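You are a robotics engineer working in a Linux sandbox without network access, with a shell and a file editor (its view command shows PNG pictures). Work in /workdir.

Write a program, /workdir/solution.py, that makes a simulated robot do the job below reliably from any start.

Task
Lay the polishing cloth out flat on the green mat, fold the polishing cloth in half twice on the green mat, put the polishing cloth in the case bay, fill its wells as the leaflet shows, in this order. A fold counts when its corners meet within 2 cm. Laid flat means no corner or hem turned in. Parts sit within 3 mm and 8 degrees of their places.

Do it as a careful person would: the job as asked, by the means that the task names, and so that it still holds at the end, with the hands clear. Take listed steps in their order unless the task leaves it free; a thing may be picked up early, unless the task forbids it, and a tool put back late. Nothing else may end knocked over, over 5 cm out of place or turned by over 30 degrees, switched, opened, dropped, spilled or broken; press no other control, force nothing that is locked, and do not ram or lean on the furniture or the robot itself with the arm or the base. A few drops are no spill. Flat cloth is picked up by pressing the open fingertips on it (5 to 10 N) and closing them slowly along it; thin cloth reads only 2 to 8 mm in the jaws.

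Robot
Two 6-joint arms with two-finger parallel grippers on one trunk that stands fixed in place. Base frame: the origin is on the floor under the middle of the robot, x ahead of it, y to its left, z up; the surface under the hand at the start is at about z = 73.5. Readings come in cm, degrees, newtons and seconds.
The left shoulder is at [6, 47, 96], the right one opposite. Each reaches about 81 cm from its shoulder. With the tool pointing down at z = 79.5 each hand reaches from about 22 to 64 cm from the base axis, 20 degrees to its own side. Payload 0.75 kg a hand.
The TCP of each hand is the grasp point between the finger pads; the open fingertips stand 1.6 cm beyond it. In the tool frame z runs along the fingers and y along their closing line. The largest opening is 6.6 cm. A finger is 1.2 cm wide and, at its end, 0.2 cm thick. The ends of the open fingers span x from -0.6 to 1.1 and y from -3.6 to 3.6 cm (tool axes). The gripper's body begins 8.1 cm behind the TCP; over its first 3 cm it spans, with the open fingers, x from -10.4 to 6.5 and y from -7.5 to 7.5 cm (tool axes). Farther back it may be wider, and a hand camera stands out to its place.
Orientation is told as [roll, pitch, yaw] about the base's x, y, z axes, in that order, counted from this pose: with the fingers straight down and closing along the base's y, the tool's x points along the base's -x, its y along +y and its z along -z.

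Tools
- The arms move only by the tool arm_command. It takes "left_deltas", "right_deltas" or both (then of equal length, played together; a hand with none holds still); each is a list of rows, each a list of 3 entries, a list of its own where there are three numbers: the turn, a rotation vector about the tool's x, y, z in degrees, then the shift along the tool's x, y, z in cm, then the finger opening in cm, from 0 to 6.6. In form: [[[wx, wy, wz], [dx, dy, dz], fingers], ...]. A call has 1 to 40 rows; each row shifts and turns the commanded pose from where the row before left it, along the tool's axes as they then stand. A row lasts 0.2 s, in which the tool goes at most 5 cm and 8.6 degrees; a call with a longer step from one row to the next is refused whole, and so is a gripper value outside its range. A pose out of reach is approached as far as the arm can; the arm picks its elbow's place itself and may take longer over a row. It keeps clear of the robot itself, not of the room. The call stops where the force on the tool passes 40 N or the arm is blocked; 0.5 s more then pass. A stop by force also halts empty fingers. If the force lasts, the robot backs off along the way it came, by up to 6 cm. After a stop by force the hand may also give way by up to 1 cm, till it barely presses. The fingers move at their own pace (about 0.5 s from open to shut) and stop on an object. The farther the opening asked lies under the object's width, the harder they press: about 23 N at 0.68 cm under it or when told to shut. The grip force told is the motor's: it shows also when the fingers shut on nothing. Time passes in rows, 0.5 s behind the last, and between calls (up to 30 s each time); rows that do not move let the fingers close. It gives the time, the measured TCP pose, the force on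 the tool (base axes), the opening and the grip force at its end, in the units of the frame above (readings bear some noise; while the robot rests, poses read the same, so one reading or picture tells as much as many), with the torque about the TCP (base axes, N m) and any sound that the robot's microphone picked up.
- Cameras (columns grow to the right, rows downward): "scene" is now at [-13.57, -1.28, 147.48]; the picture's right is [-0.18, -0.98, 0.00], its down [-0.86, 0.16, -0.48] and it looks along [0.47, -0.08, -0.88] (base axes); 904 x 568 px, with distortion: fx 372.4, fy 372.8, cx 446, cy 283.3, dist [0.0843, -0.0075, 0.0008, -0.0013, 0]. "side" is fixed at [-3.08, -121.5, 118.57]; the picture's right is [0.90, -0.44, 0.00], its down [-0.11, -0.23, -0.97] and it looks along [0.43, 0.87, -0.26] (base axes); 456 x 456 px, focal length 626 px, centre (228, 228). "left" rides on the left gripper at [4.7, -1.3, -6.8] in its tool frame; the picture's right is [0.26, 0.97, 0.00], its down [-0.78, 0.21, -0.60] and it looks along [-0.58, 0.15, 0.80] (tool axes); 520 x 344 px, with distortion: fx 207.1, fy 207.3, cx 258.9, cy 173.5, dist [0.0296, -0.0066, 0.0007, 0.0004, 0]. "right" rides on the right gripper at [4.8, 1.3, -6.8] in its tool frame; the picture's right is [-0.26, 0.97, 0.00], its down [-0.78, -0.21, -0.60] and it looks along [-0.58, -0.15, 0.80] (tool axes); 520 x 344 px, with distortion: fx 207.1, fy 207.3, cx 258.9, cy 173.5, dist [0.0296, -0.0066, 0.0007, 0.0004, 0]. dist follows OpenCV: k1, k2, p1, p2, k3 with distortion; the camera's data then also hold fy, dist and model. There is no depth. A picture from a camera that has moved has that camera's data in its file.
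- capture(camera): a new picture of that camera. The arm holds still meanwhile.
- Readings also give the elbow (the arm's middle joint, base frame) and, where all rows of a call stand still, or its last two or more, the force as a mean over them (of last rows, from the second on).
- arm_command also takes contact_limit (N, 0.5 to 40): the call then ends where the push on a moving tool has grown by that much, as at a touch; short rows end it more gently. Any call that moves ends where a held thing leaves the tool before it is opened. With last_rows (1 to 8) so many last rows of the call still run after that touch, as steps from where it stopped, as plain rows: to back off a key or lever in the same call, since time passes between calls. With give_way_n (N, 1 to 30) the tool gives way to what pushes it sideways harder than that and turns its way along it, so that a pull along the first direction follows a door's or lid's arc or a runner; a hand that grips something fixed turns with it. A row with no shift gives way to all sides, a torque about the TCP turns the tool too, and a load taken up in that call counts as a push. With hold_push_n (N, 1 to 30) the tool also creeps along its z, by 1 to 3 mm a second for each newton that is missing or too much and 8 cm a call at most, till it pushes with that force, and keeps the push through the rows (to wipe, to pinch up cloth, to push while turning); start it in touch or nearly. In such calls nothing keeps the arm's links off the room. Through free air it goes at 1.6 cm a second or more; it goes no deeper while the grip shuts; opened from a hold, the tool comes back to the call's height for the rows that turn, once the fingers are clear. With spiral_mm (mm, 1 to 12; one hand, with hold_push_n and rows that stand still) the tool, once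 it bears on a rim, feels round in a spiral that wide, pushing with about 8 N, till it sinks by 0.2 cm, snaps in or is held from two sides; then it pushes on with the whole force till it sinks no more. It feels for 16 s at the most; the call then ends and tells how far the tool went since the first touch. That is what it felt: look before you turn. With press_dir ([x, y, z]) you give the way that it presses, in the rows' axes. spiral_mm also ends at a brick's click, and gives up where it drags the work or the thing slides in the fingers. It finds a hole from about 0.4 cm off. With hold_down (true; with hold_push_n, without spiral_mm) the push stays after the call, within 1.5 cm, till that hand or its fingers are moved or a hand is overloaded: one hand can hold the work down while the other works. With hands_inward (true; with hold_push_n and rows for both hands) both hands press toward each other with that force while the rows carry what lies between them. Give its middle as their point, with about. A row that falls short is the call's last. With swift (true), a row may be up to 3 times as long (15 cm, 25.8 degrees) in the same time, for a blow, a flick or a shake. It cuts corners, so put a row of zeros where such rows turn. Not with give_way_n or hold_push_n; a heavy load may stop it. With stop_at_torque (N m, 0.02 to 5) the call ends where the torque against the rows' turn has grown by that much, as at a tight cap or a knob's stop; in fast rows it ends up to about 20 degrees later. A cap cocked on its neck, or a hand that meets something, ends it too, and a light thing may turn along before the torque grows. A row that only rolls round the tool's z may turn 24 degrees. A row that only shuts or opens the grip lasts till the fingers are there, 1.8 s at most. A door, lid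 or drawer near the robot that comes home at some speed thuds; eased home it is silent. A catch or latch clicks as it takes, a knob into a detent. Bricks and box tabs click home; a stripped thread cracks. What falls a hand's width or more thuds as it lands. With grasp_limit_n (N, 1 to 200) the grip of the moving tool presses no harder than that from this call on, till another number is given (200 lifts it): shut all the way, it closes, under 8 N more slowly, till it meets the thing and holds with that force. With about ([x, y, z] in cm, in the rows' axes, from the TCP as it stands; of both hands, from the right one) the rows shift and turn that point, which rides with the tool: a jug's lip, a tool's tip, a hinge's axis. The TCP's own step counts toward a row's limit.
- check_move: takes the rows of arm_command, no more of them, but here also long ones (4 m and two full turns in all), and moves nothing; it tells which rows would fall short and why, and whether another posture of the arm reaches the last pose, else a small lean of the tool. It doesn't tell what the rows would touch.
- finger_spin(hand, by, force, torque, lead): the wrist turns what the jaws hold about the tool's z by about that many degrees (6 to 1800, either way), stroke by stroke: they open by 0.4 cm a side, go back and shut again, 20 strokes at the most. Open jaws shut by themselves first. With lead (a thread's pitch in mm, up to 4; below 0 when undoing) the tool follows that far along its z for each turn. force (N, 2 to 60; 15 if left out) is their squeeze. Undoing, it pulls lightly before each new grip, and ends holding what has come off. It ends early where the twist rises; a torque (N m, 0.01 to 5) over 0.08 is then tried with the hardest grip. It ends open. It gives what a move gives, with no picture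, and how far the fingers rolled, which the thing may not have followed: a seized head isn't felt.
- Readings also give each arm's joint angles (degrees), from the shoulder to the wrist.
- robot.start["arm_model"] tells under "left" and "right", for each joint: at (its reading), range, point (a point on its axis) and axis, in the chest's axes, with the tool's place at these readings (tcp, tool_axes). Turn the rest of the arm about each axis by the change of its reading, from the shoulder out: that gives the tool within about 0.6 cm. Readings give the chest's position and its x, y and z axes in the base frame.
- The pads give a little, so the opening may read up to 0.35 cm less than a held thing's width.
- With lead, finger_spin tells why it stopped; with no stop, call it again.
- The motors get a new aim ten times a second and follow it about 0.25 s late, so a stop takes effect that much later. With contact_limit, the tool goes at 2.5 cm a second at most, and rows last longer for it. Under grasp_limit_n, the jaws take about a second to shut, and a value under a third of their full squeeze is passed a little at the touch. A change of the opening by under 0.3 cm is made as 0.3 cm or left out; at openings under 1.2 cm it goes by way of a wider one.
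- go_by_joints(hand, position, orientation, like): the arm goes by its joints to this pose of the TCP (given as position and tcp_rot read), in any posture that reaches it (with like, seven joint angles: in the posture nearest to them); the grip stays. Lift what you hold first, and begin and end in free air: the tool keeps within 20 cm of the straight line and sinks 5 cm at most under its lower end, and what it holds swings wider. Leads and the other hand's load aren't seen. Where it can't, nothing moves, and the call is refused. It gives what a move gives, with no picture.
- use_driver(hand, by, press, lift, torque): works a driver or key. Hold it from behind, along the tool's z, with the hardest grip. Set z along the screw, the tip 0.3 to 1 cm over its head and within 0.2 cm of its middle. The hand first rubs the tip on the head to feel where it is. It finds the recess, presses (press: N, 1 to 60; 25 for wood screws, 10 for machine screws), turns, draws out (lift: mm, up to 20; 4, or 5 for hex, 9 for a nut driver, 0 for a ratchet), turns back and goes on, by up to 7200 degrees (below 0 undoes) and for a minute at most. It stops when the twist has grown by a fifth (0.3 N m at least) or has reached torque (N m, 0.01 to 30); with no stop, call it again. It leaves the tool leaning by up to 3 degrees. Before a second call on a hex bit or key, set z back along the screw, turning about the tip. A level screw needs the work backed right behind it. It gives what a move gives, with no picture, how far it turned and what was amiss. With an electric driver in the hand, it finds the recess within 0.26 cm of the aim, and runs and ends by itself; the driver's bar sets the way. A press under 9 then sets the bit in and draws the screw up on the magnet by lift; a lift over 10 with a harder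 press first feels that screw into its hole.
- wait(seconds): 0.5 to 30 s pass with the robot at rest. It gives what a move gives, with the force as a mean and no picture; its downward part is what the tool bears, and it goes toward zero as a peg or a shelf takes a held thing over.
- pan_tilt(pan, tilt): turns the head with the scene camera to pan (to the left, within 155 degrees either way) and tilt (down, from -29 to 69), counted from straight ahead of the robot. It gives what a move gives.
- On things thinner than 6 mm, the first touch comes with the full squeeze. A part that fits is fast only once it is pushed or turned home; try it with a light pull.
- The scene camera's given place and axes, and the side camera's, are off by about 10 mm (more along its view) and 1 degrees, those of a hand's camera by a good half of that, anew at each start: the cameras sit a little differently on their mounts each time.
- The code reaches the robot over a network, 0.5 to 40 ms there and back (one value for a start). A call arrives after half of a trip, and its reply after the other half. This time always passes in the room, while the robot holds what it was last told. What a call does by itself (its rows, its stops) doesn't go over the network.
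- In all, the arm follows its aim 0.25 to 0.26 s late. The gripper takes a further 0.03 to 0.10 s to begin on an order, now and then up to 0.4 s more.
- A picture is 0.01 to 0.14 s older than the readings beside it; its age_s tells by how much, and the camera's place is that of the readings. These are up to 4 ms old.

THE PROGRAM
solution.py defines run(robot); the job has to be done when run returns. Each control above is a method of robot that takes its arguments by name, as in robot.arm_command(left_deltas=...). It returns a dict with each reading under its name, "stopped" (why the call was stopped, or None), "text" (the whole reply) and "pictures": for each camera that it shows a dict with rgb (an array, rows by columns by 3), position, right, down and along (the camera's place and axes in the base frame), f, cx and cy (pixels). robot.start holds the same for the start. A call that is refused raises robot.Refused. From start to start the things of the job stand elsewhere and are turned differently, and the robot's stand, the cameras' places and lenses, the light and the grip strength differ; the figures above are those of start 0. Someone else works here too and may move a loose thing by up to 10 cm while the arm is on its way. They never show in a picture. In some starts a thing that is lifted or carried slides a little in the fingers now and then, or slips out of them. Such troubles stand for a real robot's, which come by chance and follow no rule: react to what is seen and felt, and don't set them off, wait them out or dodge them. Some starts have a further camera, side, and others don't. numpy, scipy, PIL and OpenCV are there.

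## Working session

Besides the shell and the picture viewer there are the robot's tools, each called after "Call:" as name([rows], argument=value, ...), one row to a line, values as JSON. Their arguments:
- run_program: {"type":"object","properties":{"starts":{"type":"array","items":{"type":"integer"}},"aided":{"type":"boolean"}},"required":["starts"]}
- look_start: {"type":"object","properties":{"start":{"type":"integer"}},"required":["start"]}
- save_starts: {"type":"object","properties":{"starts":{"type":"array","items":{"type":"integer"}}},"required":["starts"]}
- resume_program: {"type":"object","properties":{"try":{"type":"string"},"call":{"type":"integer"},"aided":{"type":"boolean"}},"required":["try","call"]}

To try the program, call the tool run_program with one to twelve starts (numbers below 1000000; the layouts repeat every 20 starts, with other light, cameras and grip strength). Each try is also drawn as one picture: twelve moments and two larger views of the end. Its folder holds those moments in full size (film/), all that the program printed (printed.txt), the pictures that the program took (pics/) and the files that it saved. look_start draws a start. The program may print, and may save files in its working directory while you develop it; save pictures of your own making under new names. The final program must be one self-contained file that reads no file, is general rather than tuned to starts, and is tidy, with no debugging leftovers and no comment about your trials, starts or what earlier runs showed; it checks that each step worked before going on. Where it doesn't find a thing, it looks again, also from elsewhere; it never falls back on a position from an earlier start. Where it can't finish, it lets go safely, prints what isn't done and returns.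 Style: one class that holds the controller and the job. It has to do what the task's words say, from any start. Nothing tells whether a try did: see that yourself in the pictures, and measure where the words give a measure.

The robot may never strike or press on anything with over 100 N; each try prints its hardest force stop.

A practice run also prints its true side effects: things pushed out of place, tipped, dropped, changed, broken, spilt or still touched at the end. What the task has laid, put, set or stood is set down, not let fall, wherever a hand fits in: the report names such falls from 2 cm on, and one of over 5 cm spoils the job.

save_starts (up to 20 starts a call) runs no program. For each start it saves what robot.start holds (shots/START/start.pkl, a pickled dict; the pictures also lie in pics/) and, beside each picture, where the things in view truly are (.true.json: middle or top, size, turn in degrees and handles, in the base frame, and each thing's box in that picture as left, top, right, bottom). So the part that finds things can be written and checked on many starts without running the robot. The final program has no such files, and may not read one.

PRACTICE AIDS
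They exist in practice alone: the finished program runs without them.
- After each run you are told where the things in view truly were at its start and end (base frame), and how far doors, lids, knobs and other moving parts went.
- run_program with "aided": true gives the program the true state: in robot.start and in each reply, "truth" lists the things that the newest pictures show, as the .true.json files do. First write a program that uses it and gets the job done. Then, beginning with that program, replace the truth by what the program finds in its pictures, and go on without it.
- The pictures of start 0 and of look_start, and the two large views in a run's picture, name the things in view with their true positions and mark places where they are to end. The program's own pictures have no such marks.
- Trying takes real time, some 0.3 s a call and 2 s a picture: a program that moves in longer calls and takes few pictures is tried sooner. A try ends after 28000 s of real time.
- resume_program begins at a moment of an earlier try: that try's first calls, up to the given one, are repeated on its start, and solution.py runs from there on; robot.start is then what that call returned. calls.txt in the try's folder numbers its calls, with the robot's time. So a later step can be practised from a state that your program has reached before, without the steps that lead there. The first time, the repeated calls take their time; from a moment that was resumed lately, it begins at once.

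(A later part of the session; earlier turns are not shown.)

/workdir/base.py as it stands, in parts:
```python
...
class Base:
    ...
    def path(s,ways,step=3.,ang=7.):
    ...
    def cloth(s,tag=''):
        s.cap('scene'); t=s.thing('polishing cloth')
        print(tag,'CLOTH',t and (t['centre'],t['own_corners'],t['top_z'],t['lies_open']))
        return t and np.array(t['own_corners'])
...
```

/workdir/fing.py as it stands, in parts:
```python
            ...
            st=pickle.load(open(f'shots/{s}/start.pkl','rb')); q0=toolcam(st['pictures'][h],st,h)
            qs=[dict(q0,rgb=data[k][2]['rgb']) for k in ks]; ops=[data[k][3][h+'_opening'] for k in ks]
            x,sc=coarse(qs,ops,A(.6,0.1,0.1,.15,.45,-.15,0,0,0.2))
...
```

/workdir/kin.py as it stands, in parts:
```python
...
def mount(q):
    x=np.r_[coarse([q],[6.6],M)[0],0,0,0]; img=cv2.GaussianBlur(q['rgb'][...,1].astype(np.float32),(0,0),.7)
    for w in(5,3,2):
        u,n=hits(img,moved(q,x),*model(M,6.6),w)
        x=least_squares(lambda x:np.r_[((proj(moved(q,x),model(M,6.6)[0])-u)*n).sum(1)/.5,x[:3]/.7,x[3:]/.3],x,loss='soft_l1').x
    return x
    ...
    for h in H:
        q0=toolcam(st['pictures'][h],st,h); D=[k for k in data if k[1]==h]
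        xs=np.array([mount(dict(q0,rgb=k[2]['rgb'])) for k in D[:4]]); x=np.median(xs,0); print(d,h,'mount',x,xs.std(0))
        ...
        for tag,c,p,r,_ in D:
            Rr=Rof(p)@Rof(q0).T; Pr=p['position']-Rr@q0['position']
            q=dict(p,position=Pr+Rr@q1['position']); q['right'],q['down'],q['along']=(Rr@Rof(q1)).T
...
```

```bash
cd /workdir; mkdir -p src; cat > src/00_head.py <<'EOF'
"""Lay out and fold a polishing cloth, put it in its case and fill the case's wells.

Lengths are in cm and angles in degrees, in the robot's base frame. A pose is
(point, axes) of the middle between the fingertips, where it truly is.
"""
import re

import cv2
import numpy as np
from scipy.optimize import least_squares
from scipy.spatial.transform import Rotation

HANDS = ("left", "right")
UP = np.array([0.0, 0.0, 1.0])
TOOL_DOWN = np.diag([-1.0, 1.0, -1.0])
TIP = np.array([0.4, 0.0, 1.6])     # the fingertips, from the TCP in tool axes
UPPER_ARM, FOREARM, HAND = 30.6, 30.0, 20.0
OPEN = 6.6

TABLE_Z = 73.5
MAT_Z = 73.7
MAT = 37.0                          # side of the green mat
CLOTH = 30.0                        # side of the cloth


def vec(*values):
    return np.array(values, float)


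def norm(v):
    return np.linalg.norm(v, axis=-1)


def unit(v):
    return v / np.maximum(norm(v), 1e-9)[..., None]


def turn(rotvec):
    return Rotation.from_rotvec(rotvec, degrees=True).as_matrix()


def rotvec(matrix):
    return Rotation.from_matrix(matrix).as_rotvec(degrees=True)


def heading(v):
    return np.degrees(np.arctan2(v[1], v[0]))


def toward(angle):
    return vec(np.cos(np.radians(angle)), np.sin(np.radians(angle)), 0)


def wrap(angle, period=360.0):
    return (angle + period / 2) % period - period / 2


def at_height(point, z):
    return vec(point[0], point[1], z)


def tool_axes(yaw, lean=0.0):
    """Fingers down, leaning forward along yaw, closing level and across it."""
    return turn(UP * yaw) @ turn(vec(0, -lean, 0)) @ TOOL_DOWN


class Job:
    """The controller and the job."""

    def __init__(self, robot):
        self.robot = robot
        self.reading = robot.start
        self.shoulder = {h: np.add(robot.start["arm_model"][h]["point"][1], robot.start["chest position"])
                         for h in HANDS}
        self.command = {h: self.read_tcp(h) for h in HANDS}
        self.opening = {h: OPEN for h in HANDS}
        self.arm_errors = {h: [] for h in HANDS}
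        self.told_mount, self.mount = {}, {}
        for h in HANDS:
            camera = self.camera_of(robot.start["pictures"][h])
            point, axes = self.command[h]
            self.told_mount[h] = (axes.T @ (camera["at"] - point) - TIP, axes.T @ camera["axes"])
            self.mount[h] = self.told_mount[h]
        self.gains = {name: np.ones(3) for name in HANDS + ("scene",)}
        self.head_error = np.zeros(6)
        self.mat, self.mat_axes = None, np.eye(3)
        self.done = []

EOF
cat > src/10_arms.py <<'EOF'
    # ------------------------------------------------------------------ arms

    def read_tcp(self, hand):
        angles = self.reading[hand + "_tcp_rot"]
        axes = Rotation.from_euler("xyz", angles, degrees=True).as_matrix() @ TOOL_DOWN
        return np.array(self.reading[hand + "_position"], float), axes

    def arm_plane(self, hand, point, axes):
        """The turn into the arm's upright plane, and a key for how near two postures are."""
        wrist = point - HAND * axes[:, 2]
        return turn(UP * heading(wrist - self.shoulder[hand])), np.r_[point, wrist]

    def arm_error(self, hand, point, axes):
        """Shift and turn from a read pose to the true one, smoothed over all sightings."""
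        if not self.arm_errors[hand]:
            return np.zeros(3), np.eye(3)
        plane, key = self.arm_plane(hand, point, axes)
        keys, errors = (np.array(column) for column in zip(*self.arm_errors[hand][-40:]))

        def likeness(a):
            return 4 + np.exp(-(norm(a - keys) / 45) ** 2)

        error = likeness(key) @ np.linalg.solve(likeness(keys[:, None]) + 0.15 * np.eye(len(keys)), errors)
        return plane @ error[:3], turn(plane @ error[3:])

    def note_arm_error(self, hand, read, true):
        plane, key = self.arm_plane(hand, *read)
        error = np.r_[plane.T @ (true[0] - read[0]), plane.T @ rotvec(true[1] @ read[1].T)]
        self.arm_errors[hand].append((key, error))

    def true_pose(self, hand, point, axes):
        shift, rotation = self.arm_error(hand, point, axes)
        return point + shift, rotation @ axes

    def tcp_for(self, hand, point, axes):
        shift, rotation = self.arm_error(hand, point, axes)
        axes = rotation.T @ axes
        return point - shift - axes @ TIP, axes

    def pose(self, hand):
        """Where the fingertips are."""
        point, axes = self.read_tcp(hand)
        return self.true_pose(hand, point + axes @ TIP, axes)

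    def aim(self, hand):
        """Where the fingertips are told to be."""
        point, axes = self.command[hand]
        return self.true_pose(hand, point + axes @ TIP, axes)

    def reaches(self, hand, point, axes, margin=0.8):
        tcp, axes = self.tcp_for(hand, point, axes)
        wrist = tcp - HAND * axes[:, 2] - self.shoulder[hand]
        span, out = norm(wrist), norm(wrist[:2])
        if not 16 < span < UPPER_ARM + FOREARM - margin:
            return False
        rise = np.arctan2(out, wrist[2]) - np.arccos((UPPER_ARM ** 2 + span ** 2 - FOREARM ** 2)
                                                     / (2 * UPPER_ARM * span))
        elbow = UPPER_ARM * (toward(heading(wrist)) * np.sin(rise) + UP * np.cos(rise))
        bend = np.degrees(np.arccos(np.clip(unit(wrist - elbow) @ axes[:, 2], -1, 1)))
        return np.degrees(rise) < 81.3 - 2 * margin and 12 < bend < 120

    def bearing(self, hand, point):
        return heading(point - self.shoulder[hand])

    def leaning(self, hand, point, yaw=None, least=0, most=84):
        """Tool axes with this yaw that lean away from the shoulder no more than the reach needs."""
        out = self.bearing(hand, point)
        for lean in range(least, most + 1, 2):
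            axes = turn(toward(out - 90) * lean) @ tool_axes(out if yaw is None else yaw)
            if self.reaches(hand, point, axes):
                return axes
        return None

    def route(self, ways, step=4.0):
        """Rows of TCP poses through the waypoints; each is {hand: (point, axes, opening)}."""
        now = {h: self.command[h] + (self.opening[h],) for way in ways for h in way}
        rows = {h: [] for h in now}
        for way in ways:
            goal = dict(now)
            for h, (point, axes, opening) in way.items():
                pose = now[h][:2] if point is None else self.tcp_for(h, point, axes)
                goal[h] = pose + (now[h][2] if opening is None else opening,)
            turns = {h: rotvec(now[h][1].T @ goal[h][1]) for h in now}
            count = max(max(norm(goal[h][0] - now[h][0]) / step, norm(turns[h]) / 8.3) for h in now)
            count = max(1, int(np.ceil(count)))
            for h in now:
                rows[h] += [(now[h][0] + (goal[h][0] - now[h][0]) * f, now[h][1] @ turn(turns[h] * f), goal[h][2])
                            for f in np.arange(1, count + 1) / count]
            now = goal
        return rows

    def play(self, rows, **options):
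        """Send the rows; False if the robot stopped on the way."""
        for first in range(0, len(next(iter(rows.values()))), 40):
            passed, deltas = {}, {}
            for h in rows:
                passed[h] = [self.command[h] + (self.opening[h],)] + rows[h][first:first + 40]
                deltas[h + "_deltas"] = [[rotvec(a[1].T @ b[1]).tolist(), (a[1].T @ (b[0] - a[0])).tolist(),
                                          float(b[2])] for a, b in zip(passed[h], passed[h][1:])]
            self.reading = self.robot.arm_command(**deltas, **options)
            stop = self.reading["stopped"]
            for h in rows:
                point, axes, self.opening[h] = passed[h][-1]
                self.command[h] = (point, axes)
                if stop:
                    self.resume_after_stop(h, passed[h], stop)
            if stop:
                return False
        return True

    def resume_after_stop(self, hand, passed, stop):
        """After a stop the command lies on the rows' line, as far as the tool got."""
        found = re.search(r"row (\d+)", stop)
        row = min(int(found.group(1)), len(passed) - 1) if found else len(passed) - 1
        self.opening[hand] = passed[row][2]
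        point, axes = self.read_tcp(hand)
        best = np.inf
        for a, b in zip(passed[:row], passed[1:row + 1]):
            for f in np.linspace(0, 1, 11):
                pose = (a[0] + (b[0] - a[0]) * f, a[1] @ turn(rotvec(a[1].T @ b[1]) * f))
                miss = norm(pose[0] - point) + 0.05 * norm(rotvec(pose[1].T @ axes))
                if miss < best:
                    best, self.command[hand] = miss, pose
        if best > 2.5:
            self.command[hand] = (point, self.command[hand][1])

    def move(self, hand, point, axes=None, opening=None, step=4.0, rest=0, **options):
        axes = self.aim(hand)[1] if axes is None else axes
        ways = [{hand: (point, axes, opening)}] + [{hand: (None, None, None)}] * rest
        return self.play(self.route(ways, step), **options)

    def grip(self, openings, **options):
        """Work the fingers through {hand: openings} with the arms still."""
        count = max(len(o) for o in openings.values())
        return self.play({h: [self.command[h] + (o[min(i, len(o) - 1)],) for i in range(count)]
                          for h, o in openings.items()}, **options)

    def parking(self, hand):
        side = np.sign(self.shoulder[hand][1])
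        return self.shoulder[hand] + vec(18, 0, 8), tool_axes(-10 * side), OPEN

    def park(self, *hands):
        """Raise the hands, then draw them back beside the shoulders."""
        rise, home = {}, {}
        for h in hands or HANDS:
            point, axes = self.aim(h)
            home[h] = self.parking(h)
            if point[2] < TABLE_Z + 16:
                point = at_height(point, TABLE_Z + 16)
                rise[h] = (point, axes, None)
        self.play(self.route(([rise] if rise else []) + [home], 4.8))

EOF
cat > src/20_cams.py <<'EOF'
    # --------------------------------------------------------------- cameras

    @staticmethod
    def camera_of(picture):
        u, _, v = np.linalg.svd(np.array([picture["right"], picture["down"], picture["along"]], float).T)
        lens = np.array([[picture["f"], 0, picture["cx"]], [0, picture.get("fy", picture["f"]), picture["cy"]],
                         [0, 0, 1.0]])
        return {"at": np.array(picture["position"], float), "axes": u @ v, "lens": lens,
                "dist": np.array(picture.get("dist", np.zeros(5)), float),
                "rgb": np.asarray(picture["rgb"], np.float32)}

    @staticmethod
    def moved(camera, change):
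        return dict(camera, at=camera["at"] + change[:3], axes=turn(change[3:6]) @ camera["axes"])

    @staticmethod
    def project(camera, points):
        local = (points - camera["at"]) @ camera["axes"]
        depth = np.maximum(local[..., 2], 1e-3)
        x, y = local[..., 0] / depth, local[..., 1] / depth
        k1, k2, p1, p2 = camera["dist"][:4]
        r2 = np.minimum(x * x + y * y, 4)
        scale = 1 + k1 * r2 + k2 * r2 * r2
        plane = np.stack([x * scale + 2 * p1 * x * y + p2 * (r2 + 2 * x * x),
                          y * scale + 2 * p2 * x * y + p1 * (r2 + 2 * y * y)], -1)
        return plane * np.diag(camera["lens"])[:2] + camera["lens"][:2, 2]

    @staticmethod
    def on_plane(camera, pixels, z):
        flat = cv2.undistortPoints(np.array(pixels, float).reshape(-1, 1, 2), camera["lens"], camera["dist"])
        rays = np.c_[flat[:, 0], np.ones(len(flat))] @ camera["axes"].T
        return camera["at"] + rays * ((z - camera["at"][2]) / rays[:, 2])[:, None]

    @staticmethod
    def sample(image, pixels):
        pixels = np.clip(pixels, -9, 9999).astype(np.float32)
        return cv2.remap(image, pixels[..., 0], pixels[..., 1], cv2.INTER_LINEAR, borderValue=0)

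    @staticmethod
    def chroma(rgb):
        """Log ratios of red and of blue to green."""
        log = np.log(rgb + 4)
        return log[..., 0] - log[..., 1], log[..., 2] - log[..., 1]

    def look(self, name):
        """A new picture with the best known pose of its camera."""
        camera = self.camera_of(self.robot.capture(camera=name)["pictures"][name])
        camera["rgb"] *= self.gains[name].astype(np.float32)
        camera["name"] = name
        if name == "scene":
            return self.moved(camera, self.head_error)
        offset, axes = self.told_mount[name]
        tool = camera["axes"] @ axes.T
        camera["read"] = (camera["at"] - tool @ offset, tool)
        return self.mounted(camera, self.true_pose(name, *camera["read"]))

    def mounted(self, camera, pose):
        offset, axes = self.mount[camera["name"]]
        return dict(camera, at=pose[0] + pose[1] @ offset, axes=pose[1] @ axes)

    def pose_behind(self, camera):
        """The pose of the hand that carries this camera."""
        offset, axes = self.mount[camera["name"]]
        tool = camera["axes"] @ axes.T
        return camera["at"] - tool @ offset, tool

    def edge_hits(self, camera, points, outward, width, strength):
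        """Search across model edges, width pixels to each side.

        strength(inside, outside) rates the colours on both sides of a place.
        Gives the best pixels, the edges' normals in the picture and the ratings.
        """
        pixels = self.project(camera, points)
        normals = unit(self.project(camera, points + outward * 1e-2) - pixels)
        steps = np.arange(-width - 2, width + 2.01, 0.25)
        lines = pixels[:, None] + normals[:, None] * steps[None, :, None]
        colours = self.sample(cv2.GaussianBlur(camera["rgb"], (0, 0), 0.7), lines)
        rating = strength(colours[:, :-16], colours[:, 16:]) * (colours.sum(-1).min(1) > 0)[:, None]
        peak = rating * np.abs(colours[:, 11:-5] - colours[:, 5:-11]).sum(-1)
        rows, best = np.arange(len(points)), peak.argmax(1)
        return lines[rows, best + 8], normals, rating[rows, best]

    def fit_camera(self, camera, edges, widths, spread):
        """Correct a camera's pose on known edges: a list of (points, along, outward, strength).

        Gives the change, and for each point whether it was seen in its place.
        """
        points, along = (np.concatenate([edge[i] for edge in edges]) for i in (0, 1))
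        change, seen = np.zeros(6), np.zeros(len(points), bool)
        for width in widths:
            guess = self.moved(camera, change)
            found = [self.edge_hits(guess, p, out, width, strength) for p, _, out, strength in edges]
            hits, _, rating = (np.concatenate(column) for column in zip(*found))
            good = rating > 0
            if good.sum() < 12:
                return change, np.zeros(len(points), bool)
            tangent = unit(self.project(guess, points + along * 1e-2) - self.project(guess, points))
            across = tangent[:, ::-1] * vec(1, -1)

            def misses(x):
                return ((self.project(self.moved(camera, x), points) - hits) * across).sum(1)

            for scale in (width / 3, width / 8):
                change = least_squares(lambda x: np.r_[misses(x)[good] / max(scale, 0.5), x / spread / 2], change,
                                       loss="cauchy", max_nfev=12).x
            seen = good & (np.abs(misses(change)) < 1.2)
        return change, seen

    # ----------------------------------------------------------- calibration

    @staticmethod
    def finger_edges(opening):
        """Points on the fingertips' outline as the hand's camera sees it, with tangents and normals."""
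        points, along, outward = [], [], []
        for side in (1, -1):
            front, back = vec(0.486, opening / 2, 0), vec(-0.486, opening / 2 - 0.01, -0.02)
            rim = front + vec(0, 0.19, 0)
            for a, b, out in ((front, back, vec(0, -1, 0)), (rim, rim + vec(0.62, 1.27, -3), vec(1, 0, 0.2)),
                              (back, back + vec(-1.09, 0.31, -3), vec(-0.3, -1, 0))):
                mirror = vec(1, side, 1)
                points += [(a + (b - a) * f) * mirror for f in np.linspace(0.15, 0.85, 8)]
                along += [(b - a) * mirror] * 8
                outward += [out * mirror] * 8
        return np.array(points), np.array(along), np.array(outward)

    def calibrate_mount(self, camera):
        """Find where a hand's camera sits from its view of the open fingers."""
        hand = camera["name"]
        view = dict(camera, at=self.told_mount[hand][0], axes=self.told_mount[hand][1])
        points, along, outward = self.finger_edges(self.reading[hand + "_opening"])
        normals = unit(self.project(view, points + outward * 1e-2) - self.project(view, points))
        light = cv2.GaussianBlur(np.log(view["rgb"][..., 1] + 25), (0, 0), 2)
        axis = np.arange(-2.2, 2.21, 0.17)
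        shifts = np.stack(np.meshgrid(axis, axis, axis), -1).reshape(-1, 3)
        pixels = self.project(view, points[None] - shifts[:, None])
        contrast = self.sample(light, pixels + 3 * normals) - self.sample(light, pixels - 3 * normals)
        view["at"] = view["at"] + shifts[np.clip(contrast, 0, 0.6).mean(1).argmax()]

        def brighter(inside, outside):
            return 1.0 * (outside[..., 1] > 1.25 * inside[..., 1] + 4)

        change, seen = self.fit_camera(view, [(points, along, outward, brighter)], (6, 3, 2),
                                       vec(1, 1, 1, 0.2, 0.2, 0.2))
        if seen.mean() < 0.7:
            return False
        view = self.moved(view, change)
        self.mount[hand] = (view["at"], view["axes"])
        return True

    def on_mat(self, x, y, z=MAT_Z):
        return at_height(self.mat + self.mat_axes @ vec(x, y, 0), z)

    def mat_edges(self):
        def green_to_wood(inside, outside):
            red, blue = self.chroma(outside)
            return 1.0 * ((self.chroma(inside)[0] < -0.22) & (inside[..., 1] > 35) & (red > -0.14) & (red < 0.26)
                          & (blue < -0.06) & (outside[..., 0] > 1.35 * inside[..., 0]))

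        edges = []
        for angle in (0, 90, 180, 270):
            out, along = self.mat_axes @ toward(angle), self.mat_axes @ toward(angle + 90)
            points = self.mat + out * MAT / 2 + along * np.linspace(-17.5, 17.5, 30)[:, None]
            edges.append((points, np.tile(along, (30, 1)), np.tile(out, (30, 1)), green_to_wood))
        return edges

    def fit_to_mat(self, camera, widths, spread):
        """The change that puts the camera right by the mat's edges, or None if too few show."""
        change, seen = self.fit_camera(camera, self.mat_edges(), widths, spread)
        sides = np.sort(seen.reshape(4, -1).sum(1))
        return change if sides[1] >= 7 and sides.sum() >= 45 else None

    def balance_colours(self, camera):
        """Set a camera's gains so that the mat has its known colour."""
        grid = np.array([[self.on_mat(x, y) for x in range(-16, 17, 2)] for y in range(-16, 17, 2)])
        colours = self.sample(camera["rgb"], self.project(camera, grid)).reshape(-1, 3)
        colours = colours[(self.chroma(colours)[0] < -0.25) & (colours[:, 1] > 55)]
        if len(colours) > 30:
            gains = vec(71, 114, 94) / np.median(colours, 0)
            self.gains[camera["name"]] = self.gains[camera["name"]] * gains / gains[1]

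    def find_mat(self, camera):
        red, _ = self.chroma(cv2.GaussianBlur(camera["rgb"], (0, 0), 1.2))
        green = (red < -0.27) & (camera["rgb"][..., 1] > camera["rgb"][..., 2]) & (camera["rgb"][..., 1] > 45)
        green = cv2.morphologyEx(green.astype(np.uint8), cv2.MORPH_OPEN, np.ones((3, 3), np.uint8))
        outlines = cv2.findContours(green, cv2.RETR_EXTERNAL, cv2.CHAIN_APPROX_NONE)[0]
        for outline in sorted(outlines, key=cv2.contourArea, reverse=True)[:3]:
            points = self.on_plane(camera, outline[:, 0], MAT_Z)[:, :2].astype(np.float32)
            centre, size, angle = cv2.minAreaRect(points)
            if max(abs(s - MAT) for s in size) < 4:
                self.mat, self.mat_axes = at_height(centre, MAT_Z), turn(UP * wrap(angle, 90))
                return True
        return False

    def calibrate_head(self):
        """Find the mat and set the scene camera right by it."""
        for pan, tilt in ((0, 48), (15, 44), (-15, 52)):
            self.reading = self.robot.pan_tilt(pan=pan, tilt=tilt)
            camera = self.look("scene")
            if self.find_mat(camera):
                change = self.fit_to_mat(camera, (6, 3, 2), vec(1, 1, 1, 0.7, 0.7, 1.5))
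                if change is not None:
                    self.head_error = change
                    self.balance_colours(self.moved(camera, change))
                    return True
        return False

    def calibrate_arm(self, hand):
        """Look at the mat from two places to learn the camera's mount and the arm's error."""
        side = np.sign(self.shoulder[hand][1])
        mounted = False
        for x, y, z, yaw in ((-12, 9, 25, -30), (3, 15, 25, -90), (-13, 12, 20, -60), (-8, 14, 30, -45)):
            point = self.on_mat(x, y * side, TABLE_Z + z)
            axes = self.leaning(hand, point, yaw * side)
            if axes is None:
                continue
            self.move(hand, point, axes, OPEN, 4.8, rest=2)
            camera = self.look(hand)
            mounted = mounted or self.calibrate_mount(camera)
            camera = self.mounted(camera, self.true_pose(hand, *camera["read"]))
            change = self.fit_to_mat(camera, (26, 12, 5, 2), vec(1, 1, 0.7, 3, 3, 3)) if mounted else None
            if change is not None:
                camera = self.moved(camera, change)
                self.note_arm_error(hand, camera["read"], self.pose_behind(camera))
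                if len(self.arm_errors[hand]) == 1:
                    self.balance_colours(camera)
                else:
                    break
        self.park(hand)
        return bool(self.arm_errors[hand])

EOF
cat > dev.py <<'EOF'
import glob,sys,time,pickle
_src=''.join(open(f).read() for f in sorted(glob.glob('/workdir/src/[0-9]*.py')))
exec(compile(_src,'/workdir/tmp/all.py','exec'))
try: open('/workdir/tmp/all.py','w').write(_src)
except OSError: pass
np.set_printoptions(precision=2,suppress=True,linewidth=200)
def rpy(R): return Rotation.from_matrix(R@TOOL_DOWN).as_euler('xyz',degrees=True)
class Spy:
    """Robot wrapper that keeps the truth and prints stops."""
    def __init__(s,robot):
        s.r=robot; s.start=robot.start; s.Refused=robot.Refused; s.truth=robot.start.get('truth'); s.n=0; s.clock=0
    def __getattr__(s,name):
        def call(**kw):
            r=getattr(s.r,name)(**kw); s.n+=1; s.clock=r.get('clock',s.clock)
            if name=='capture' and 'truth' in r: s.truth=r['truth']
            if r.get('stopped'): print(f'  [{s.n}] STOP',r['stopped'][:160])
            for k in r:
                if 'short' in k or 'sound' in k or 'heard' in k or 'note' in k: print(f'  [{s.n}]',k,':',str(r[k])[:200])
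            return r
        return call
class Dev(Job):
    def __init__(s,robot):
        super().__init__(Spy(robot)); s.k=0
    def thing(s,name):
        for t in s.robot.truth or []:
            if t['name']==name: return t
    def show(s,h,tag=''):
        r=s.reading; p,R=s.pose(h); a,B=s.aim(h)
        print(f"[{s.robot.n}] {tag} t={r['clock']} {h} aim {a} {rpy(B).round()} off {p-a} F {r[h+'_ft_force']} op {r[h+'_opening']} gf {r[h+'_grip_force']}")
    def offset(s):
        t=s.thing('green mat'); return s.mat-np.array(t['top']) if t else np.zeros(3)
    def corners(s):
        t=s.thing('polishing cloth'); return t and np.array(t['own_corners'])+s.offset()
    def topview(s,cam,x0=-26,x1=24,y0=-44,y1=46,res=0.125,z=73.8):
        X=np.stack(np.meshgrid(np.arange(x1,x0,-res)+s.mat[0],np.arange(y1,y0,-res)+s.mat[1],[z],indexing='ij'),-1)[:,:,0]
        im=np.clip(s.sample(cam['rgb'],s.project(cam,X)),0,255).astype(np.uint8)[...,::-1].copy()
        return im,lambda p:(int((s.mat[1]+y1-p[1])/res),int((s.mat[0]+x1-p[0])/res))
    def snap(s,tag,cam=None,marks=()):
        cam=cam or s.look('scene'); im,px=s.topview(cam); c=s.corners(); t=s.thing('polishing cloth')
        if c is not None:
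            for i,p in enumerate(c): cv2.circle(im,px(p),2,(255,0,0),-1); cv2.putText(im,str(i),px(p),0,.5,(255,255,255))
            print(f'[{s.robot.n}] SNAP {s.k} {tag} t={s.robot.clock}',(c-s.mat).round(1).tolist(),'top',t['top_z'],'open',t['lies_open'])
        for p in marks: cv2.circle(im,px(p),4,(0,255,255),1)
        cv2.putText(im,f'{s.k} {tag}',(3,16),0,.6,(0,255,255),2); cv2.imwrite(f'top_{s.k:02d}.png',im)
        pickle.dump((tag,dict(cam,rgb=np.clip(cam['rgb'],0,255).astype(np.uint8)),s.mat,s.mat_axes,c,t),open(f'snap_{s.k:02d}.pkl','wb')); s.k+=1
        return cam
    def setup(s):
        s.park(); assert s.calibrate_head()
        for h in HANDS: assert s.calibrate_arm(h); print(h,s.mount[h][0]-s.told_mount[h][0],[e for _,e in s.arm_errors[h]])
        print('mat',s.mat,rotvec(s.mat_axes),'offset',s.offset(),'head',s.head_error,s.gains)
EOF
cat > src/30_cloth_sight.py <<'EOF'
    # ------------------------------------------------------ seeing the cloth

    def cloth_outline(self, camera, z=MAT_Z + 0.1):
        """The outline of the cloth as seen from above: points 0.2 apart, anticlockwise; or None."""
        x, y = np.meshgrid(np.arange(-30, 32, 0.125), np.arange(-21, 52, 0.125))
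        ground = np.stack([x, y, np.full_like(x, z - MAT_Z)], -1) @ self.mat_axes.T + self.mat
        rgb = cv2.GaussianBlur(self.sample(camera["rgb"], self.project(camera, ground)), (0, 0), 1)
        red, blue = self.chroma(rgb)
        over_mat = np.maximum(abs(x), abs(y)) < MAT / 2 - 0.6
        mask = np.where(over_mat, (red > 0.06) & (rgb[..., 0] > 45), (red > 0.29) & (red - blue > 0.62))
        mask = cv2.morphologyEx(mask.astype(np.uint8), cv2.MORPH_CLOSE, np.ones((5, 5), np.uint8))
        outlines = cv2.findContours(mask, cv2.RETR_EXTERNAL, cv2.CHAIN_APPROX_NONE)[0]
        outline = max(outlines, key=cv2.contourArea, default=None)
        if outline is None or cv2.contourArea(outline) < 60 / 0.125 ** 2:
            return None
        if cv2.contourArea(outline, oriented=True) < 0:
            outline = outline[::-1]
        points = ground[outline[:, 0, 1], outline[:, 0, 0]]
        points = sum(np.roll(points, shift, 0) for shift in (-2, -1, 0, 1, 2)) / 5
        length = np.r_[0, np.cumsum(norm(np.roll(points, -1, 0) - points))]
        stations = np.arange(0, length[-1], 0.2)
        return np.stack([np.interp(stations, length[:-1], points[:, i]) for i in range(3)], -1)

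EOF
cat > src/40_cloth_hand.py <<'EOF'
    # ----------------------------------------------------- handling the cloth

    def pinch_axes(self, hand, point, yaw, play=0):
        """Axes to pinch at a point with the fingers' line across yaw, give or take play; or None."""
        out = self.bearing(hand, point)
        options = []
        for change in range(-play, play + 1, 5):
            angle = out + wrap(yaw + change - out, 180)
            for lean in range(0, 41, 2):
                if self.reaches(hand, at_height(point, point[2] - 1.5), tool_axes(angle, lean), 0.3):
                    options.append((lean + 0.5 * abs(change), angle, lean))
                    break
        return tool_axes(*min(options)[1:]) if options else None

    def pinch(self, spots, width=3.0, force=8.0):
        """Press the open fingertips on the cloth at {hand: (point, axes)} and close them along it."""
        def hover(height):
            return {h: (point + UP * height, axes, width) for h, (point, axes) in spots.items()}

        still = {h: (None, None, None) for h in spots}
        self.play(self.route([hover(9), hover(4)], 4.5))
        self.play(self.route([hover(2), still], 1.5))
        free = {h: self.reading[h + "_ft_force"][2] for h in spots}
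        aims = {h: self.aim(h)[0] + (point - self.pose(h)[0]) - UP * 0.3 for h, (point, _) in spots.items()}
        for h in spots: self.show(h, 'hover')
        for _ in range(5):
            self.play(self.route([{h: (aims[h], spots[h][1], None) for h in spots}], 0.8))
            for h in spots: self.show(h, 'press')
            missing = {h: force - (self.reading[h + "_ft_force"][2] - free[h]) for h in spots}
            if max(missing.values()) < 2:
                break
            for h in spots:
                aims[h] = aims[h] - UP * np.clip(missing[h] / 12, 0, 0.6) * (missing[h] >= 2)
        self.grip({h: list(np.arange(width - 0.4, 0.6, -0.4)) + [0, 0] for h in spots})
        for h in spots: self.show(h, 'closed')
        self.play(self.route([{h: (point + UP * 2.5, axes, None) for h, (point, axes) in spots.items()}], 1.2))
        for h in spots: self.show(h, 'lifted')
        return all(self.holds_cloth(h) for h in spots)

    def holds_cloth(self, hand):
        return self.opening[hand] == 0 and self.reading[hand + "_opening"] > 0.06

    def let_go(self, hands, width=2.5):
        """Open the fingers and lift them off the cloth."""
        self.grip({h: [width / 2, width, width] for h in hands})
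        poses = {h: self.aim(h) for h in hands}
        self.play(self.route([{h: (p + UP * 5, axes, None) for h, (p, axes) in poses.items()}], 1.7))

EOF
cat > solution.py <<'EOF'
import sys; sys.path.insert(0,'/workdir')
from dev import *
def spot(s,cam,c,inset=2.2):
    o=s.cloth_outline(cam); i=norm(o[:,:2]-c[:2]).argmin()
    if norm(o[i,:2]-c[:2])>2.5: print('corner not on outline'); d=unit(o.mean(0)-c)*vec(1,1,0); return at_height(c+d*inset,73.7),heading(d)
    d=unit(unit(o[(i+18)%len(o)]-o[i])+unit(o[i-18]-o[i])); return at_height(c+d*inset,73.7 if abs(c[1]-s.mat[1])<18.5 else 73.5),heading(d)
def run(robot):
    s=Dev(robot); s.setup()
    cam=s.snap('start'); c=s.corners()
    p,yaw=spot(s,cam,c[2]); R=s.pinch_axes('left',p,yaw,30)
    ok=s.pinch({'left':(p,R)}); s.look('left')
    if not ok: return
    q=s.on_mat(-13,0,75.5); q[1]=np.clip(s.mat[1]-8,0,6)
    y0=rpy(R)[2]; y1=y0+wrap(heading(p-q)-yaw)*0.7
    s.play(s.route([{'left':(at_height(p,78),R,None)},{'left':(at_height(q,78),s.leaning('left',q,y1),None)},{'left':(at_height(q,74.2),s.leaning('left',q,y1),None)}],2.5))
    s.let_go(['left']); s.park('left')
    cam=s.snap('dragged'); c=s.corners()
    pr,yr=spot(s,cam,c[2]); pl,yl=spot(s,cam,c[3])
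    Rr=s.pinch_axes('right',pr,yr,60); Rl=s.pinch_axes('left',pl,yl,60)
    ok=s.pinch({'left':(pl,Rl),'right':(pr,Rr)})
    if not ok: return
    cy=np.clip(4,s.mat[1]-2.5,s.mat[1]+2.5); w=13.2
    def both(x,z,w=w,least=0):
        out={}
        for h,sg in(('left',1),('right',-1)):
            p=vec(s.mat[0]+x,cy+sg*w,z); out[h]=(p,s.leaning(h,p,-45*sg,least),None)
        return out
    s.play(s.route([{'left':(pl+UP*10,Rl,None),'right':(pr+UP*10,Rr,None)},both(-5,106,11,30),both(-5,106,w,30)],3)); s.show('left'); s.show('right')
    s.snap('hang'); s.look('side')
    s.play(s.route([both(11,106,w,40),both(11,103,w,40),both(-15,76,w),both(-15,74.3,w)],2.5)); s.show('left'); s.show('right')
    s.let_go(HANDS); s.park(); s.snap('laid')
EOF
```

```text
(no output)
```

Call:
run_program(starts=[0,1,2,7], aided=true)

```text
start 0: the program ran to its end; ended at 61 s after 33 calls; force stops 0; side effects: cc cloth is still touched; picture: runs/007_start0/film.png
truly, at the start (base frame, cm): polishing cloth middle [51.6, 38.3, 74.9], its own corners [[55.9, 45.3, 72.0], [48.5, 39.7, 73.6], [42.5, 30.1, 73.6], [62.6, 35.6, 73.6]], 27% lying open; green mat top [51.0, 6.0, 73.7], turned -90.0 degrees; case bay top [56.5, -25.0, 73.9], turned -90.0 degrees; lens spray middle [32.7, -27.9, 77.9], turned 76.0 degrees; dust blower middle [41.3, -27.2, 77.9], turned -83.0 degrees; swab tube middle [33.1, -17.2, 77.3], turned -169.0 degrees; dusting brush middle [42.0, -33.4, 77.1], turned -109.0 degrees; grease pot middle [41.3, -20.6, 75.3], turned 159.0 degrees; colour filter middle [36.6, -38.0, 75.1], turned -121.0 degrees; colour filter middle [49.2, -49.6, 75.1], turned 172.0 degrees; optics care case middle [56.5, -30.0, 74.7], turned -90.0 degrees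; narrow copper plate middle [37.0, -49.5, 74.9], turned -90.0 degrees; wide copper plate middle [37.0, -54.5, 74.9], turned -90.0 degrees; plate rest middle [37.0, -58.5, 74.1], turned 0.0 degrees; wide copper plate middle [37.0, -61.3, 74.9], turned -90.0 degrees; lower cell frame middle [47.0, -60.0, 74.1], turned -90.0 degrees
truly, at the end (base frame, cm): polishing cloth middle [42.8, 18.1, 74.6], its own corners [[46.6, 31.0, 73.6], [41.4, 26.1, 73.6], [36.6, -2.2, 74.6], [57.7, 17.5, 73.8]], 44% lying open; green mat top [51.0, 6.0, 73.7], turned -90.0 degrees; case bay top [56.5, -25.0, 73.9], turned -90.0 degrees; lens spray middle [32.7, -27.9, 77.9], turned 76.0 degrees; dust blower middle [41.3, -27.2, 77.9], turned -83.0 degrees; swab tube middle [33.1, -17.2, 77.3], turned -169.0 degrees; dusting brush middle [42.0, -33.4, 77.1], turned -109.0 degrees; grease pot middle [41.3, -20.6, 75.3], turned 159.0 degrees; colour filter middle [36.6, -38.0, 75.1], turned -121.0 degrees; colour filter middle [49.2, -49.6, 75.1], turned 172.0 degrees; optics care case middle [56.5, -30.0, 74.7], turned -90.0 degrees
0.19  0.32] [array([ 1.52,  2.32, -0.14,  4.17,  1.52,  0.23]), array([ 1.76,  1.46, -0.13,  3.85,  1.49,  1.43])]
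right [-0.28 -0.16  0.09] [array([ 1.85, -1.93,  0.29,  1.1 ,  0.29,  4.93]), array([ 1.83, -1.86,  0.27,  1.72,  0.45,  4.58])]
mat [53.44  6.44 73.7 ] [0.   0.   0.67] offset [2.44 0.44 0.  ] head [ 1.57 -0.28  0.73  0.06  0.95  0.16] {'left': array([0.99, 1.  , 0.95]), 'right': array([1.01, 1.  , 0.96]), 'scene': array([1.01, 1.  , 0.97])}
[16] SNAP 0 start t=21.8 [[4.9, 39.3, -1.7], [-2.5, 33.7, -0.1], [-8.5, 24.1, -0.1], [11.6, 29.6, -0.1]] top 78.7 open 0.27
[18] hover t=25.5 left aim [47.11 31.   75.5 ] [ 0. -0. 11.] off [ 0.28 -0.17  0.36] F [-0.7, 0.7, 3.9] op 3.01 gf 0.0
[19] press t=26.9 left aim [46.83 31.17 72.84] [ 0. -0. 11.] off [ 0.54 -0.36  0.88] F [1.6, 0.0, 10.3] op 3.02 gf 0.3
[20] closed t=33.6 left aim [46.83 31.17 72.84] [ 0. -0. 11.] off [ 0.54 -0.31  0.84] F [-1.4, 2.3, 10.0] op 0.26 gf 7.8
[21] lifted t=34.7 left aim [47.11 31.   76.  ] [ 0. -0. 11.] off [-0.56  0.11 -0.89] F [-1.3, 1.1, -6.1] op 0.26 gf 7.2
[27] SNAP 1 dragged t=44.6 [[-4.5, 25.5, -0.1], [-9.5, 20.3, -0.1], [-13.8, -7.6, 1.3], [6.6, 12.5, 0.1]] top 77.4 open 0.44
[29] hover t=49.2 left aim [57.86 18.94 75.7 ] [ 0. -0.  1.] off [ 0.3  -0.22  0.48] F [2.7, -0.6, 4.1] op 3.04 gf 0.1
[29] hover t=49.2 right aim [40.29  1.03 75.7 ] [ 0.  0. 72.] off [0.44 0.03 0.37] F [1.5, 1.2, 4.2] op 3.01 gf 0.0
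[30] press t=51.2 left aim [57.55 19.15 72.92] [ 0. -0.  1.] off [ 0.53 -0.35  1.02] F [10.2, -4.9, 9.7] op 2.96 gf 0.1
[30] press t=51.2 right aim [39.84  1.   73.03] [ 0.  0. 72.] off [0.8  0.06 0.93] F [1.4, 0.4, 7.7] op 3.01 gf 0.0
[31] press t=51.9 left aim [57.55 19.15 72.72] [ 0. -0.  1.] off [ 0.53 -0.36  1.21] F [8.2, -4.1, 12.1] op 2.98 gf 0.3
[31] press t=51.9 right aim [39.84  1.   72.66] [ 0.  0. 72.] off [0.81 0.07 1.31] F [-2.2, -5.3, 12.1] op 3.01 gf 0.2
[32] closed t=58.8 left aim [57.55 19.15 72.72] [ 0. -0.  1.] off [ 0.71 -0.21  1.2 ] F [-0.1, 0.6, 10.2] op 0.11 gf 1.9
[32] closed t=58.8 right aim [39.84  1.   72.66] [ 0.  0. 72.] off [0.04 0.61 1.3 ] F [-2.7, -0.8, 13.3] op 0.24 gf 22.7
  [33] STOP stopped in row 3 (left hand): the held thing left the tool; the commanded pose is now the measured one
[33] lifted t=60.5 left aim [57.72 19.03 74.69] [ 0. -0.  1.] off [-0.27  0.14 -0.02] F [11.8, -6.5, -0.8] op 0.02 gf 0.0
[33] lifted t=60.5 right aim [40.07  1.02 74.43] [ 0.  0. 72.] off [-0.2  -0.43  0.05] F [3.0, 4.2, -0.5] op 0.22 gf 22.9

start 1: the program ran to its end; ended at 36 s after 22 calls; force stops 0; side effects: none; picture: runs/007_start1/film.png
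truly, at the start (base frame, cm): polishing cloth middle [57.3, 41.9, 75.0], its own corners [[62.3, 47.9, 74.1], [54.1, 44.9, 73.6], [45.7, 33.3, 74.2], [68.7, 41.2, 73.6]], 32% lying open; green mat top [51.0, 16.0, 73.7], turned -90.0 degrees; case bay top [56.5, -15.0, 73.9], turned -90.0 degrees; lens spray middle [42.1, -30.5, 77.9], turned -99.0 degrees; dust blower middle [40.8, -15.4, 77.9], turned -153.0 degrees; swab tube middle [33.8, -9.8, 77.3], turned 54.0 degrees; dusting brush middle [32.0, -18.3, 77.1], turned -76.0 degrees; grease pot middle [38.0, -21.5, 75.3], turned -94.0 degrees; colour filter middle [40.7, -8.1, 75.1], turned 174.0 degrees; colour filter middle [35.4, -27.6, 75.1], turned -119.0 degrees; narrow copper plate middle [37.0, -39.5, 74.9], turned -90.0 degrees; optics care case middle [56.5, -20.0, 74.7], turned -90.0 degrees; wide copper plate middle [37.0, -44.5, 74.9], turned -90.0 degrees; plate rest middle [37.0, -48.5, 74.1], turned 0.0 degrees
truly, at the end (base frame, cm): polishing cloth middle [57.3, 41.9, 75.0], its own corners [[62.3, 47.9, 74.1], [54.1, 44.9, 73.6], [45.5, 33.2, 74.0], [68.8, 41.2, 73.6]], 32% lying open; green mat top [51.0, 16.0, 73.7], turned -90.0 degrees; case bay top [56.5, -15.0, 73.9], turned -90.0 degrees; lens spray middle [42.1, -30.5, 77.9], turned -99.0 degrees; dust blower middle [40.8, -15.4, 77.9], turned -153.0 degrees; swab tube middle [33.8, -9.8, 77.3], turned 54.0 degrees; dusting brush middle [32.0, -18.3, 77.1], turned -76.0 degrees; grease pot middle [38.0, -21.5, 75.3], turned -94.0 degrees; colour filter middle [40.7, -8.1, 75.1], turned 174.0 degrees; colour filter middle [35.4, -27.6, 75.1], turned -119.0 degrees; wide copper plate middle [37.0, -44.5, 74.9], turned -90.0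 degrees; wide copper plate middle [37.0, -51.3, 74.9], turned -90.0 degrees; narrow copper plate middle [37.0, -39.5, 74.9], turned -90.0 degrees; plate rest middle [37.0, -48.5, 74.1], turned 0.0 degrees; narrow copper plate middle [37.0, -56.7, 74.9], turned -90.0 degrees; lower cell frame middle [47.0, -50.0, 74.1], turned -90.0 degrees
left [-0.84  0.35  0.76] [array([ 0.56,  0.75,  0.09, -1.04,  0.25,  1.72]), array([ 0.88,  0.46,  0.1 , -0.84,  0.07,  1.58])]
right [-0.94  0.01  0.64] [array([ 0.43, -0.49,  0.17, -0.22,  0.23,  1.8 ]), array([ 0.43, -0.6 ,  0.12,  0.41,  0.25,  1.77])]
mat [51.83 16.16 73.7 ] [ 0.    0.   -0.59] offset [0.83 0.16 0.  ] head [ 0.41  0.43  0.33 -0.22  0.3  -0.09] {'left': array([1.03, 1.  , 0.95]), 'right': array([1.04, 1.  , 0.96]), 'scene': array([1.07, 1.  , 0.94])}
[16] SNAP 0 start t=21.9 [[11.3, 31.9, 0.4], [3.1, 28.9, -0.1], [-5.3, 17.3, 0.5], [17.7, 25.2, -0.1]] top 78.9 open 0.32
[18] hover t=25.6 left aim [48.67 33.99 75.7 ] [ 0.  0. 14.] off [ 0.03 -0.1   0.25] F [-4.1, 2.0, 3.3] op 3.0 gf 0.1
[19] press t=26.9 left aim [48.64 34.09 73.15] [ 0.  0. 14.] off [ 0.17 -0.25  0.72] F [-5.9, 2.4, 10.2] op 2.97 gf 0.1
[20] closed t=33.8 left aim [48.64 34.09 73.15] [ 0.  0. 14.] off [ 0.32 -0.23  0.75] F [-3.8, 2.1, 10.6] op 0.03 gf 2.8
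  [21] STOP stopped in row 3 (left hand): the held thing left the tool; the commanded pose is now the measured one
[21] lifted t=35.5 left aim [48.66 34.02 75.39] [ 0.  0. 14.] off [-0.14 -0.06  0.04] F [4.1, -0.2, -1.1] op 0.0 gf 0.0

start 2: the program ran to its end; ended at 49 s after 31 calls; force stops 0; side effects: cc cloth is still touched; picture: runs/007_start2/film.png
truly, at the start (base frame, cm): polishing cloth middle [46.0, 44.3, 74.4], its own corners [[39.5, 51.6, 64.7], [42.0, 45.5, 73.6], [42.3, 31.7, 73.6], [52.9, 46.0, 73.8]], 24% lying open; green mat top [46.0, 11.0, 73.7], turned -90.0 degrees; case bay top [51.5, -20.0, 73.9], turned -90.0 degrees; lens spray middle [27.3, -31.8, 77.9], turned 96.0 degrees; dust blower middle [34.7, -25.2, 77.9], turned -6.0 degrees; swab tube middle [39.6, -44.9, 77.3], turned 174.0 degrees; dusting brush middle [33.4, -31.0, 77.1], turned 93.0 degrees; grease pot middle [27.3, -12.3, 75.3], turned -8.0 degrees; colour filter middle [34.8, -18.8, 75.1], turned -117.0 degrees; colour filter middle [34.9, -37.1, 75.1], turned 33.0 degrees; optics care case middle [51.5, -25.0, 74.7], turned -90.0 degrees; narrow copper plate middle [32.0, -44.5, 74.9], turned -90.0 degrees; wide copper plate middle [32.0, -49.5, 74.9], turned -90.0 degrees; leaflet middle [77.0, -18.2, 86.8], turned -90.0 degrees; plate rest middle [32.0, -53.5, 74.1], turned 0.0 degrees
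truly, at the end (base frame, cm): polishing cloth middle [37.3, 18.9, 74.5], its own corners [[38.5, 37.2, 73.6], [36.6, 29.8, 73.8], [30.7, 2.3, 76.2], [47.2, 15.0, 74.3]], 37% lying open; green mat top [46.0, 11.0, 73.7], turned -90.0 degrees; case bay top [51.5, -20.0, 73.9], turned -90.0 degrees; lens spray middle [27.3, -31.8, 77.9], turned 96.0 degrees; dust blower middle [34.7, -25.2, 77.9], turned -6.0 degrees; swab tube middle [39.6, -44.9, 77.3], turned 174.0 degrees; dusting brush middle [33.4, -31.0, 77.1], turned 93.0 degrees; grease pot middle [27.3, -12.3, 75.3], turned -8.0 degrees; colour filter middle [34.8, -18.8, 75.1], turned -117.0 degrees; colour filter middle [34.9, -37.1, 75.1], turned 33.0 degrees; optics care case middle [51.5, -25.0, 74.7], turned -90.0 degrees
5] [array([-1.25, -0.66,  0.17,  0.09,  2.58, -1.6 ]), array([-1.48, -0.73,  0.16,  0.38,  2.78, -1.49])]
right [ 1.1  -0.   -1.45] [array([-0.81,  1.72,  0.12,  1.34, -2.05,  0.5 ]), array([-1.29,  1.46,  0.26,  1.48, -1.76,  0.57])]
mat [44.35 10.59 73.7 ] [0.   0.   0.08] offset [-1.65 -0.41  0.  ] head [ 0.32 -0.28  0.08  0.19  0.27  0.02] {'left': array([0.97, 1.  , 1.01]), 'right': array([1.  , 1.  , 1.01]), 'scene': array([0.97, 1.  , 1.03])}
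[14] SNAP 0 start t=20.0 [[-6.5, 40.6, -9.0], [-4.0, 34.5, -0.1], [-3.7, 20.7, -0.1], [6.9, 35.0, 0.1]] top 78.7 open 0.24
[16] hover t=23.7 left aim [42.3  32.72 75.5 ] [-0.  0. 41.] off [ 0.44 -0.45  0.49] F [1.7, 0.7, 3.3] op 3.01 gf 0.1
[17] press t=25.6 left aim [41.86 33.17 72.71] [-0.  0. 41.] off [ 0.56 -0.8   1.07] F [-0.1, -1.3, 17.0] op 2.98 gf 0.7
[18] closed t=27.5 left aim [41.86 33.17 72.71] [-0.  0. 41.] off [ 0.66 -0.72  1.05] F [-3.6, 0.1, 13.4] op 0.25 gf 20.3
[19] lifted t=28.6 left aim [42.3  32.72 76.  ] [-0.  0. 41.] off [-0.59  0.04 -0.72] F [-0.4, 1.2, -5.9] op 0.22 gf 20.5
[25] SNAP 1 dragged t=38.3 [[-7.5, 26.2, -0.1], [-9.4, 18.8, 0.1], [-14.3, -9.5, 1.9], [0.9, 3.9, 0.6]] top 77.2 open 0.37
[27] hover t=43.1 left aim [43.07 14.85 75.7 ] [ -0.   0. -10.] off [ 0.45 -0.07  0.49] F [-0.5, 2.5, 3.9] op 3.04 gf 0.0
[27] hover t=43.1 right aim [31.01  3.08 75.7 ] [-0. -0. 64.] off [0.48 0.12 0.38] F [0.6, -0.7, 2.9] op 3.01 gf 0.1
[28] press t=44.4 left aim [42.62 14.91 72.9 ] [ -0.   0. -10.] off [ 0.68 -0.18  1.  ] F [4.1, -2.1, 11.0] op 3.04 gf 0.5
[28] press t=44.4 right aim [30.53  2.96 73.03] [-0. -0. 64.] off [0.8  0.05 0.82] F [5.1, 6.7, 8.4] op 2.98 gf 0.1
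[29] press t=45.2 left aim [42.62 14.91 72.9 ] [ -0.   0. -10.] off [ 0.68 -0.18  1.  ] F [3.5, -1.4, 11.4] op 3.04 gf 0.4
[29] press t=45.2 right aim [30.53  2.96 72.82] [-0. -0. 64.] off [0.8  0.05 1.03] F [5.9, 8.8, 10.8] op 2.98 gf 0.1
  [30] STOP stopped in row 3 (left hand): the held thing left the tool; the commanded pose is now the measured one
[30] closed t=47.0 left aim [42.62 14.91 72.9 ] [ -0.   0. -10.] off [ 0.7  -0.11  1.06] F [-1.3, -0.5, 1.7] op 1.8 gf 0.0
[30] closed t=47.0 right aim [30.53  2.96 72.82] [-0. -0. 64.] off [0.28 0.31 1.02] F [5.7, 12.1, 0.4] op 1.83 gf 0.1
[31] lifted t=48.6 left aim [43.07 14.85 76.2 ] [ -0.   0. -10.] off [0.09 0.12 0.08] F [-1.5, 1.1, -4.7] op 1.86 gf 0.1
[31] lifted t=48.6 right aim [31.01  3.08 76.2 ] [-0. -0. 64.] off [-0.34 -0.19 -0.27] F [-0.6, 0.1, -5.4] op 1.83 gf 0.1

start 7: the program ran to its end; ended at 34 s after 20 calls; force stops 0; side effects: none; picture: runs/007_start7/film.png
truly, at the start (base frame, cm): polishing cloth middle [44.8, 22.6, 75.2], its own corners [[48.9, 28.4, 74.7], [41.8, 24.7, 73.6], [36.3, 14.6, 73.8], [55.6, 21.6, 73.6]], 25% lying open; green mat top [51.0, -4.0, 73.7], turned -90.0 degrees; case bay top [56.5, -35.0, 73.9], turned -90.0 degrees; lens spray middle [33.5, -46.0, 77.9], turned -143.0 degrees; dust blower middle [41.6, -35.1, 77.9], turned -109.0 degrees; swab tube middle [30.6, -26.1, 77.3], turned -20.0 degrees; dusting brush middle [32.9, -50.8, 77.1], turned 14.0 degrees; grease pot middle [36.7, -27.6, 75.3], turned 53.0 degrees; colour filter middle [40.0, -41.1, 75.1], turned -78.0 degrees; colour filter middle [34.5, -39.5, 75.1], turned -114.0 degrees; optics care case middle [56.5, -40.0, 74.7], turned -90.0 degrees; narrow copper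 plate middle [37.0, -59.5, 74.9], turned -90.0 degrees; wide copper plate middle [37.0, -64.5, 74.9], turned -90.0 degrees; plate rest middle [37.0, -68.5, 74.1], turned 0.0 degrees
truly, at the end (base frame, cm): polishing cloth middle [44.7, 22.6, 75.1], its own corners [[48.9, 28.4, 74.7], [41.8, 24.7, 73.6], [36.1, 14.2, 73.9], [55.6, 21.6, 73.6]], 25% lying open; green mat top [51.0, -4.0, 73.7], turned -90.0 degrees; case bay top [56.5, -35.0, 73.9], turned -90.0 degrees; lens spray middle [33.5, -46.0, 77.9], turned -143.0 degrees; dust blower middle [41.6, -35.1, 77.9], turned -109.0 degrees; swab tube middle [30.6, -26.1, 77.3], turned -20.0 degrees; dusting brush middle [32.9, -50.8, 77.1], turned 14.0 degrees; grease pot middle [36.7, -27.6, 75.3], turned 53.0 degrees; colour filter middle [40.0, -41.1, 75.1], turned -78.0 degrees; colour filter middle [34.5, -39.5, 75.1], turned -114.0 degrees; narrow copper plate middle [37.0, -59.5, 74.9], turned -90.0 degrees; wide copper plate middle [37.0, -64.5, 74.9], turned -90.0 degrees; plate rest middle [37.0, -68.5, 74.1], turned 0.0 degrees; wide copper plate middle [37.0, -71.3, 74.9], turned -90.0 degrees
left [ 0.61  0.62 -0.35] [array([ 1.53,  1.93,  0.05, -1.55, -0.45, -2.06]), array([ 2.07,  1.49,  0.15, -1.04, -0.11, -1.82])]
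right [ 0.07  0.29 -0.35] [array([ 2.14, -1.67,  0.13, -1.27, -0.68,  3.75]), array([ 2.24, -1.18,  0.08, -1.4 , -0.61,  3.51])]
mat [53.65 -3.99 73.7 ] [0.   0.   0.17] offset [2.65 0.01 0.  ] head [ 3.48 -0.57 -1.06  0.33  1.12 -0.04] {'left': array([0.97, 1.  , 0.99]), 'right': array([0.97, 1.  , 1.02]), 'scene': array([0.98, 1.  , 1.01])}
[14] SNAP 0 start t=19.8 [[-2.1, 32.4, 1.0], [-9.2, 28.7, -0.1], [-14.7, 18.6, 0.1], [4.6, 25.6, -0.1]] top 78.9 open 0.25
[16] hover t=24.0 left aim [41.09 15.   75.49] [ 0.  0. 12.] off [ 0.3  -0.31  0.53] F [-1.1, 2.6, 2.7] op 3.0 gf 0.0
[17] press t=25.3 left aim [40.79 15.3  72.67] [ 0.  0. 12.] off [ 0.49 -0.52  1.24] F [0.1, 0.3, 12.5] op 2.95 gf 0.0
[18] closed t=32.2 left aim [40.79 15.3  72.67] [ 0.  0. 12.] off [ 0.53 -0.95  1.29] F [-1.9, 0.3, 10.2] op 0.0 gf 3.0
  [19] STOP stopped in row 3 (left hand): the held thing left the tool; the commanded pose is now the measured one
[19] lifted t=33.8 left aim [41.02 15.07 75.22] [ 0.  0. 12.] off [-0.35  0.13 -0.  ] F [3.2, -2.0, -0.2] op 0.0 gf 0.0
```

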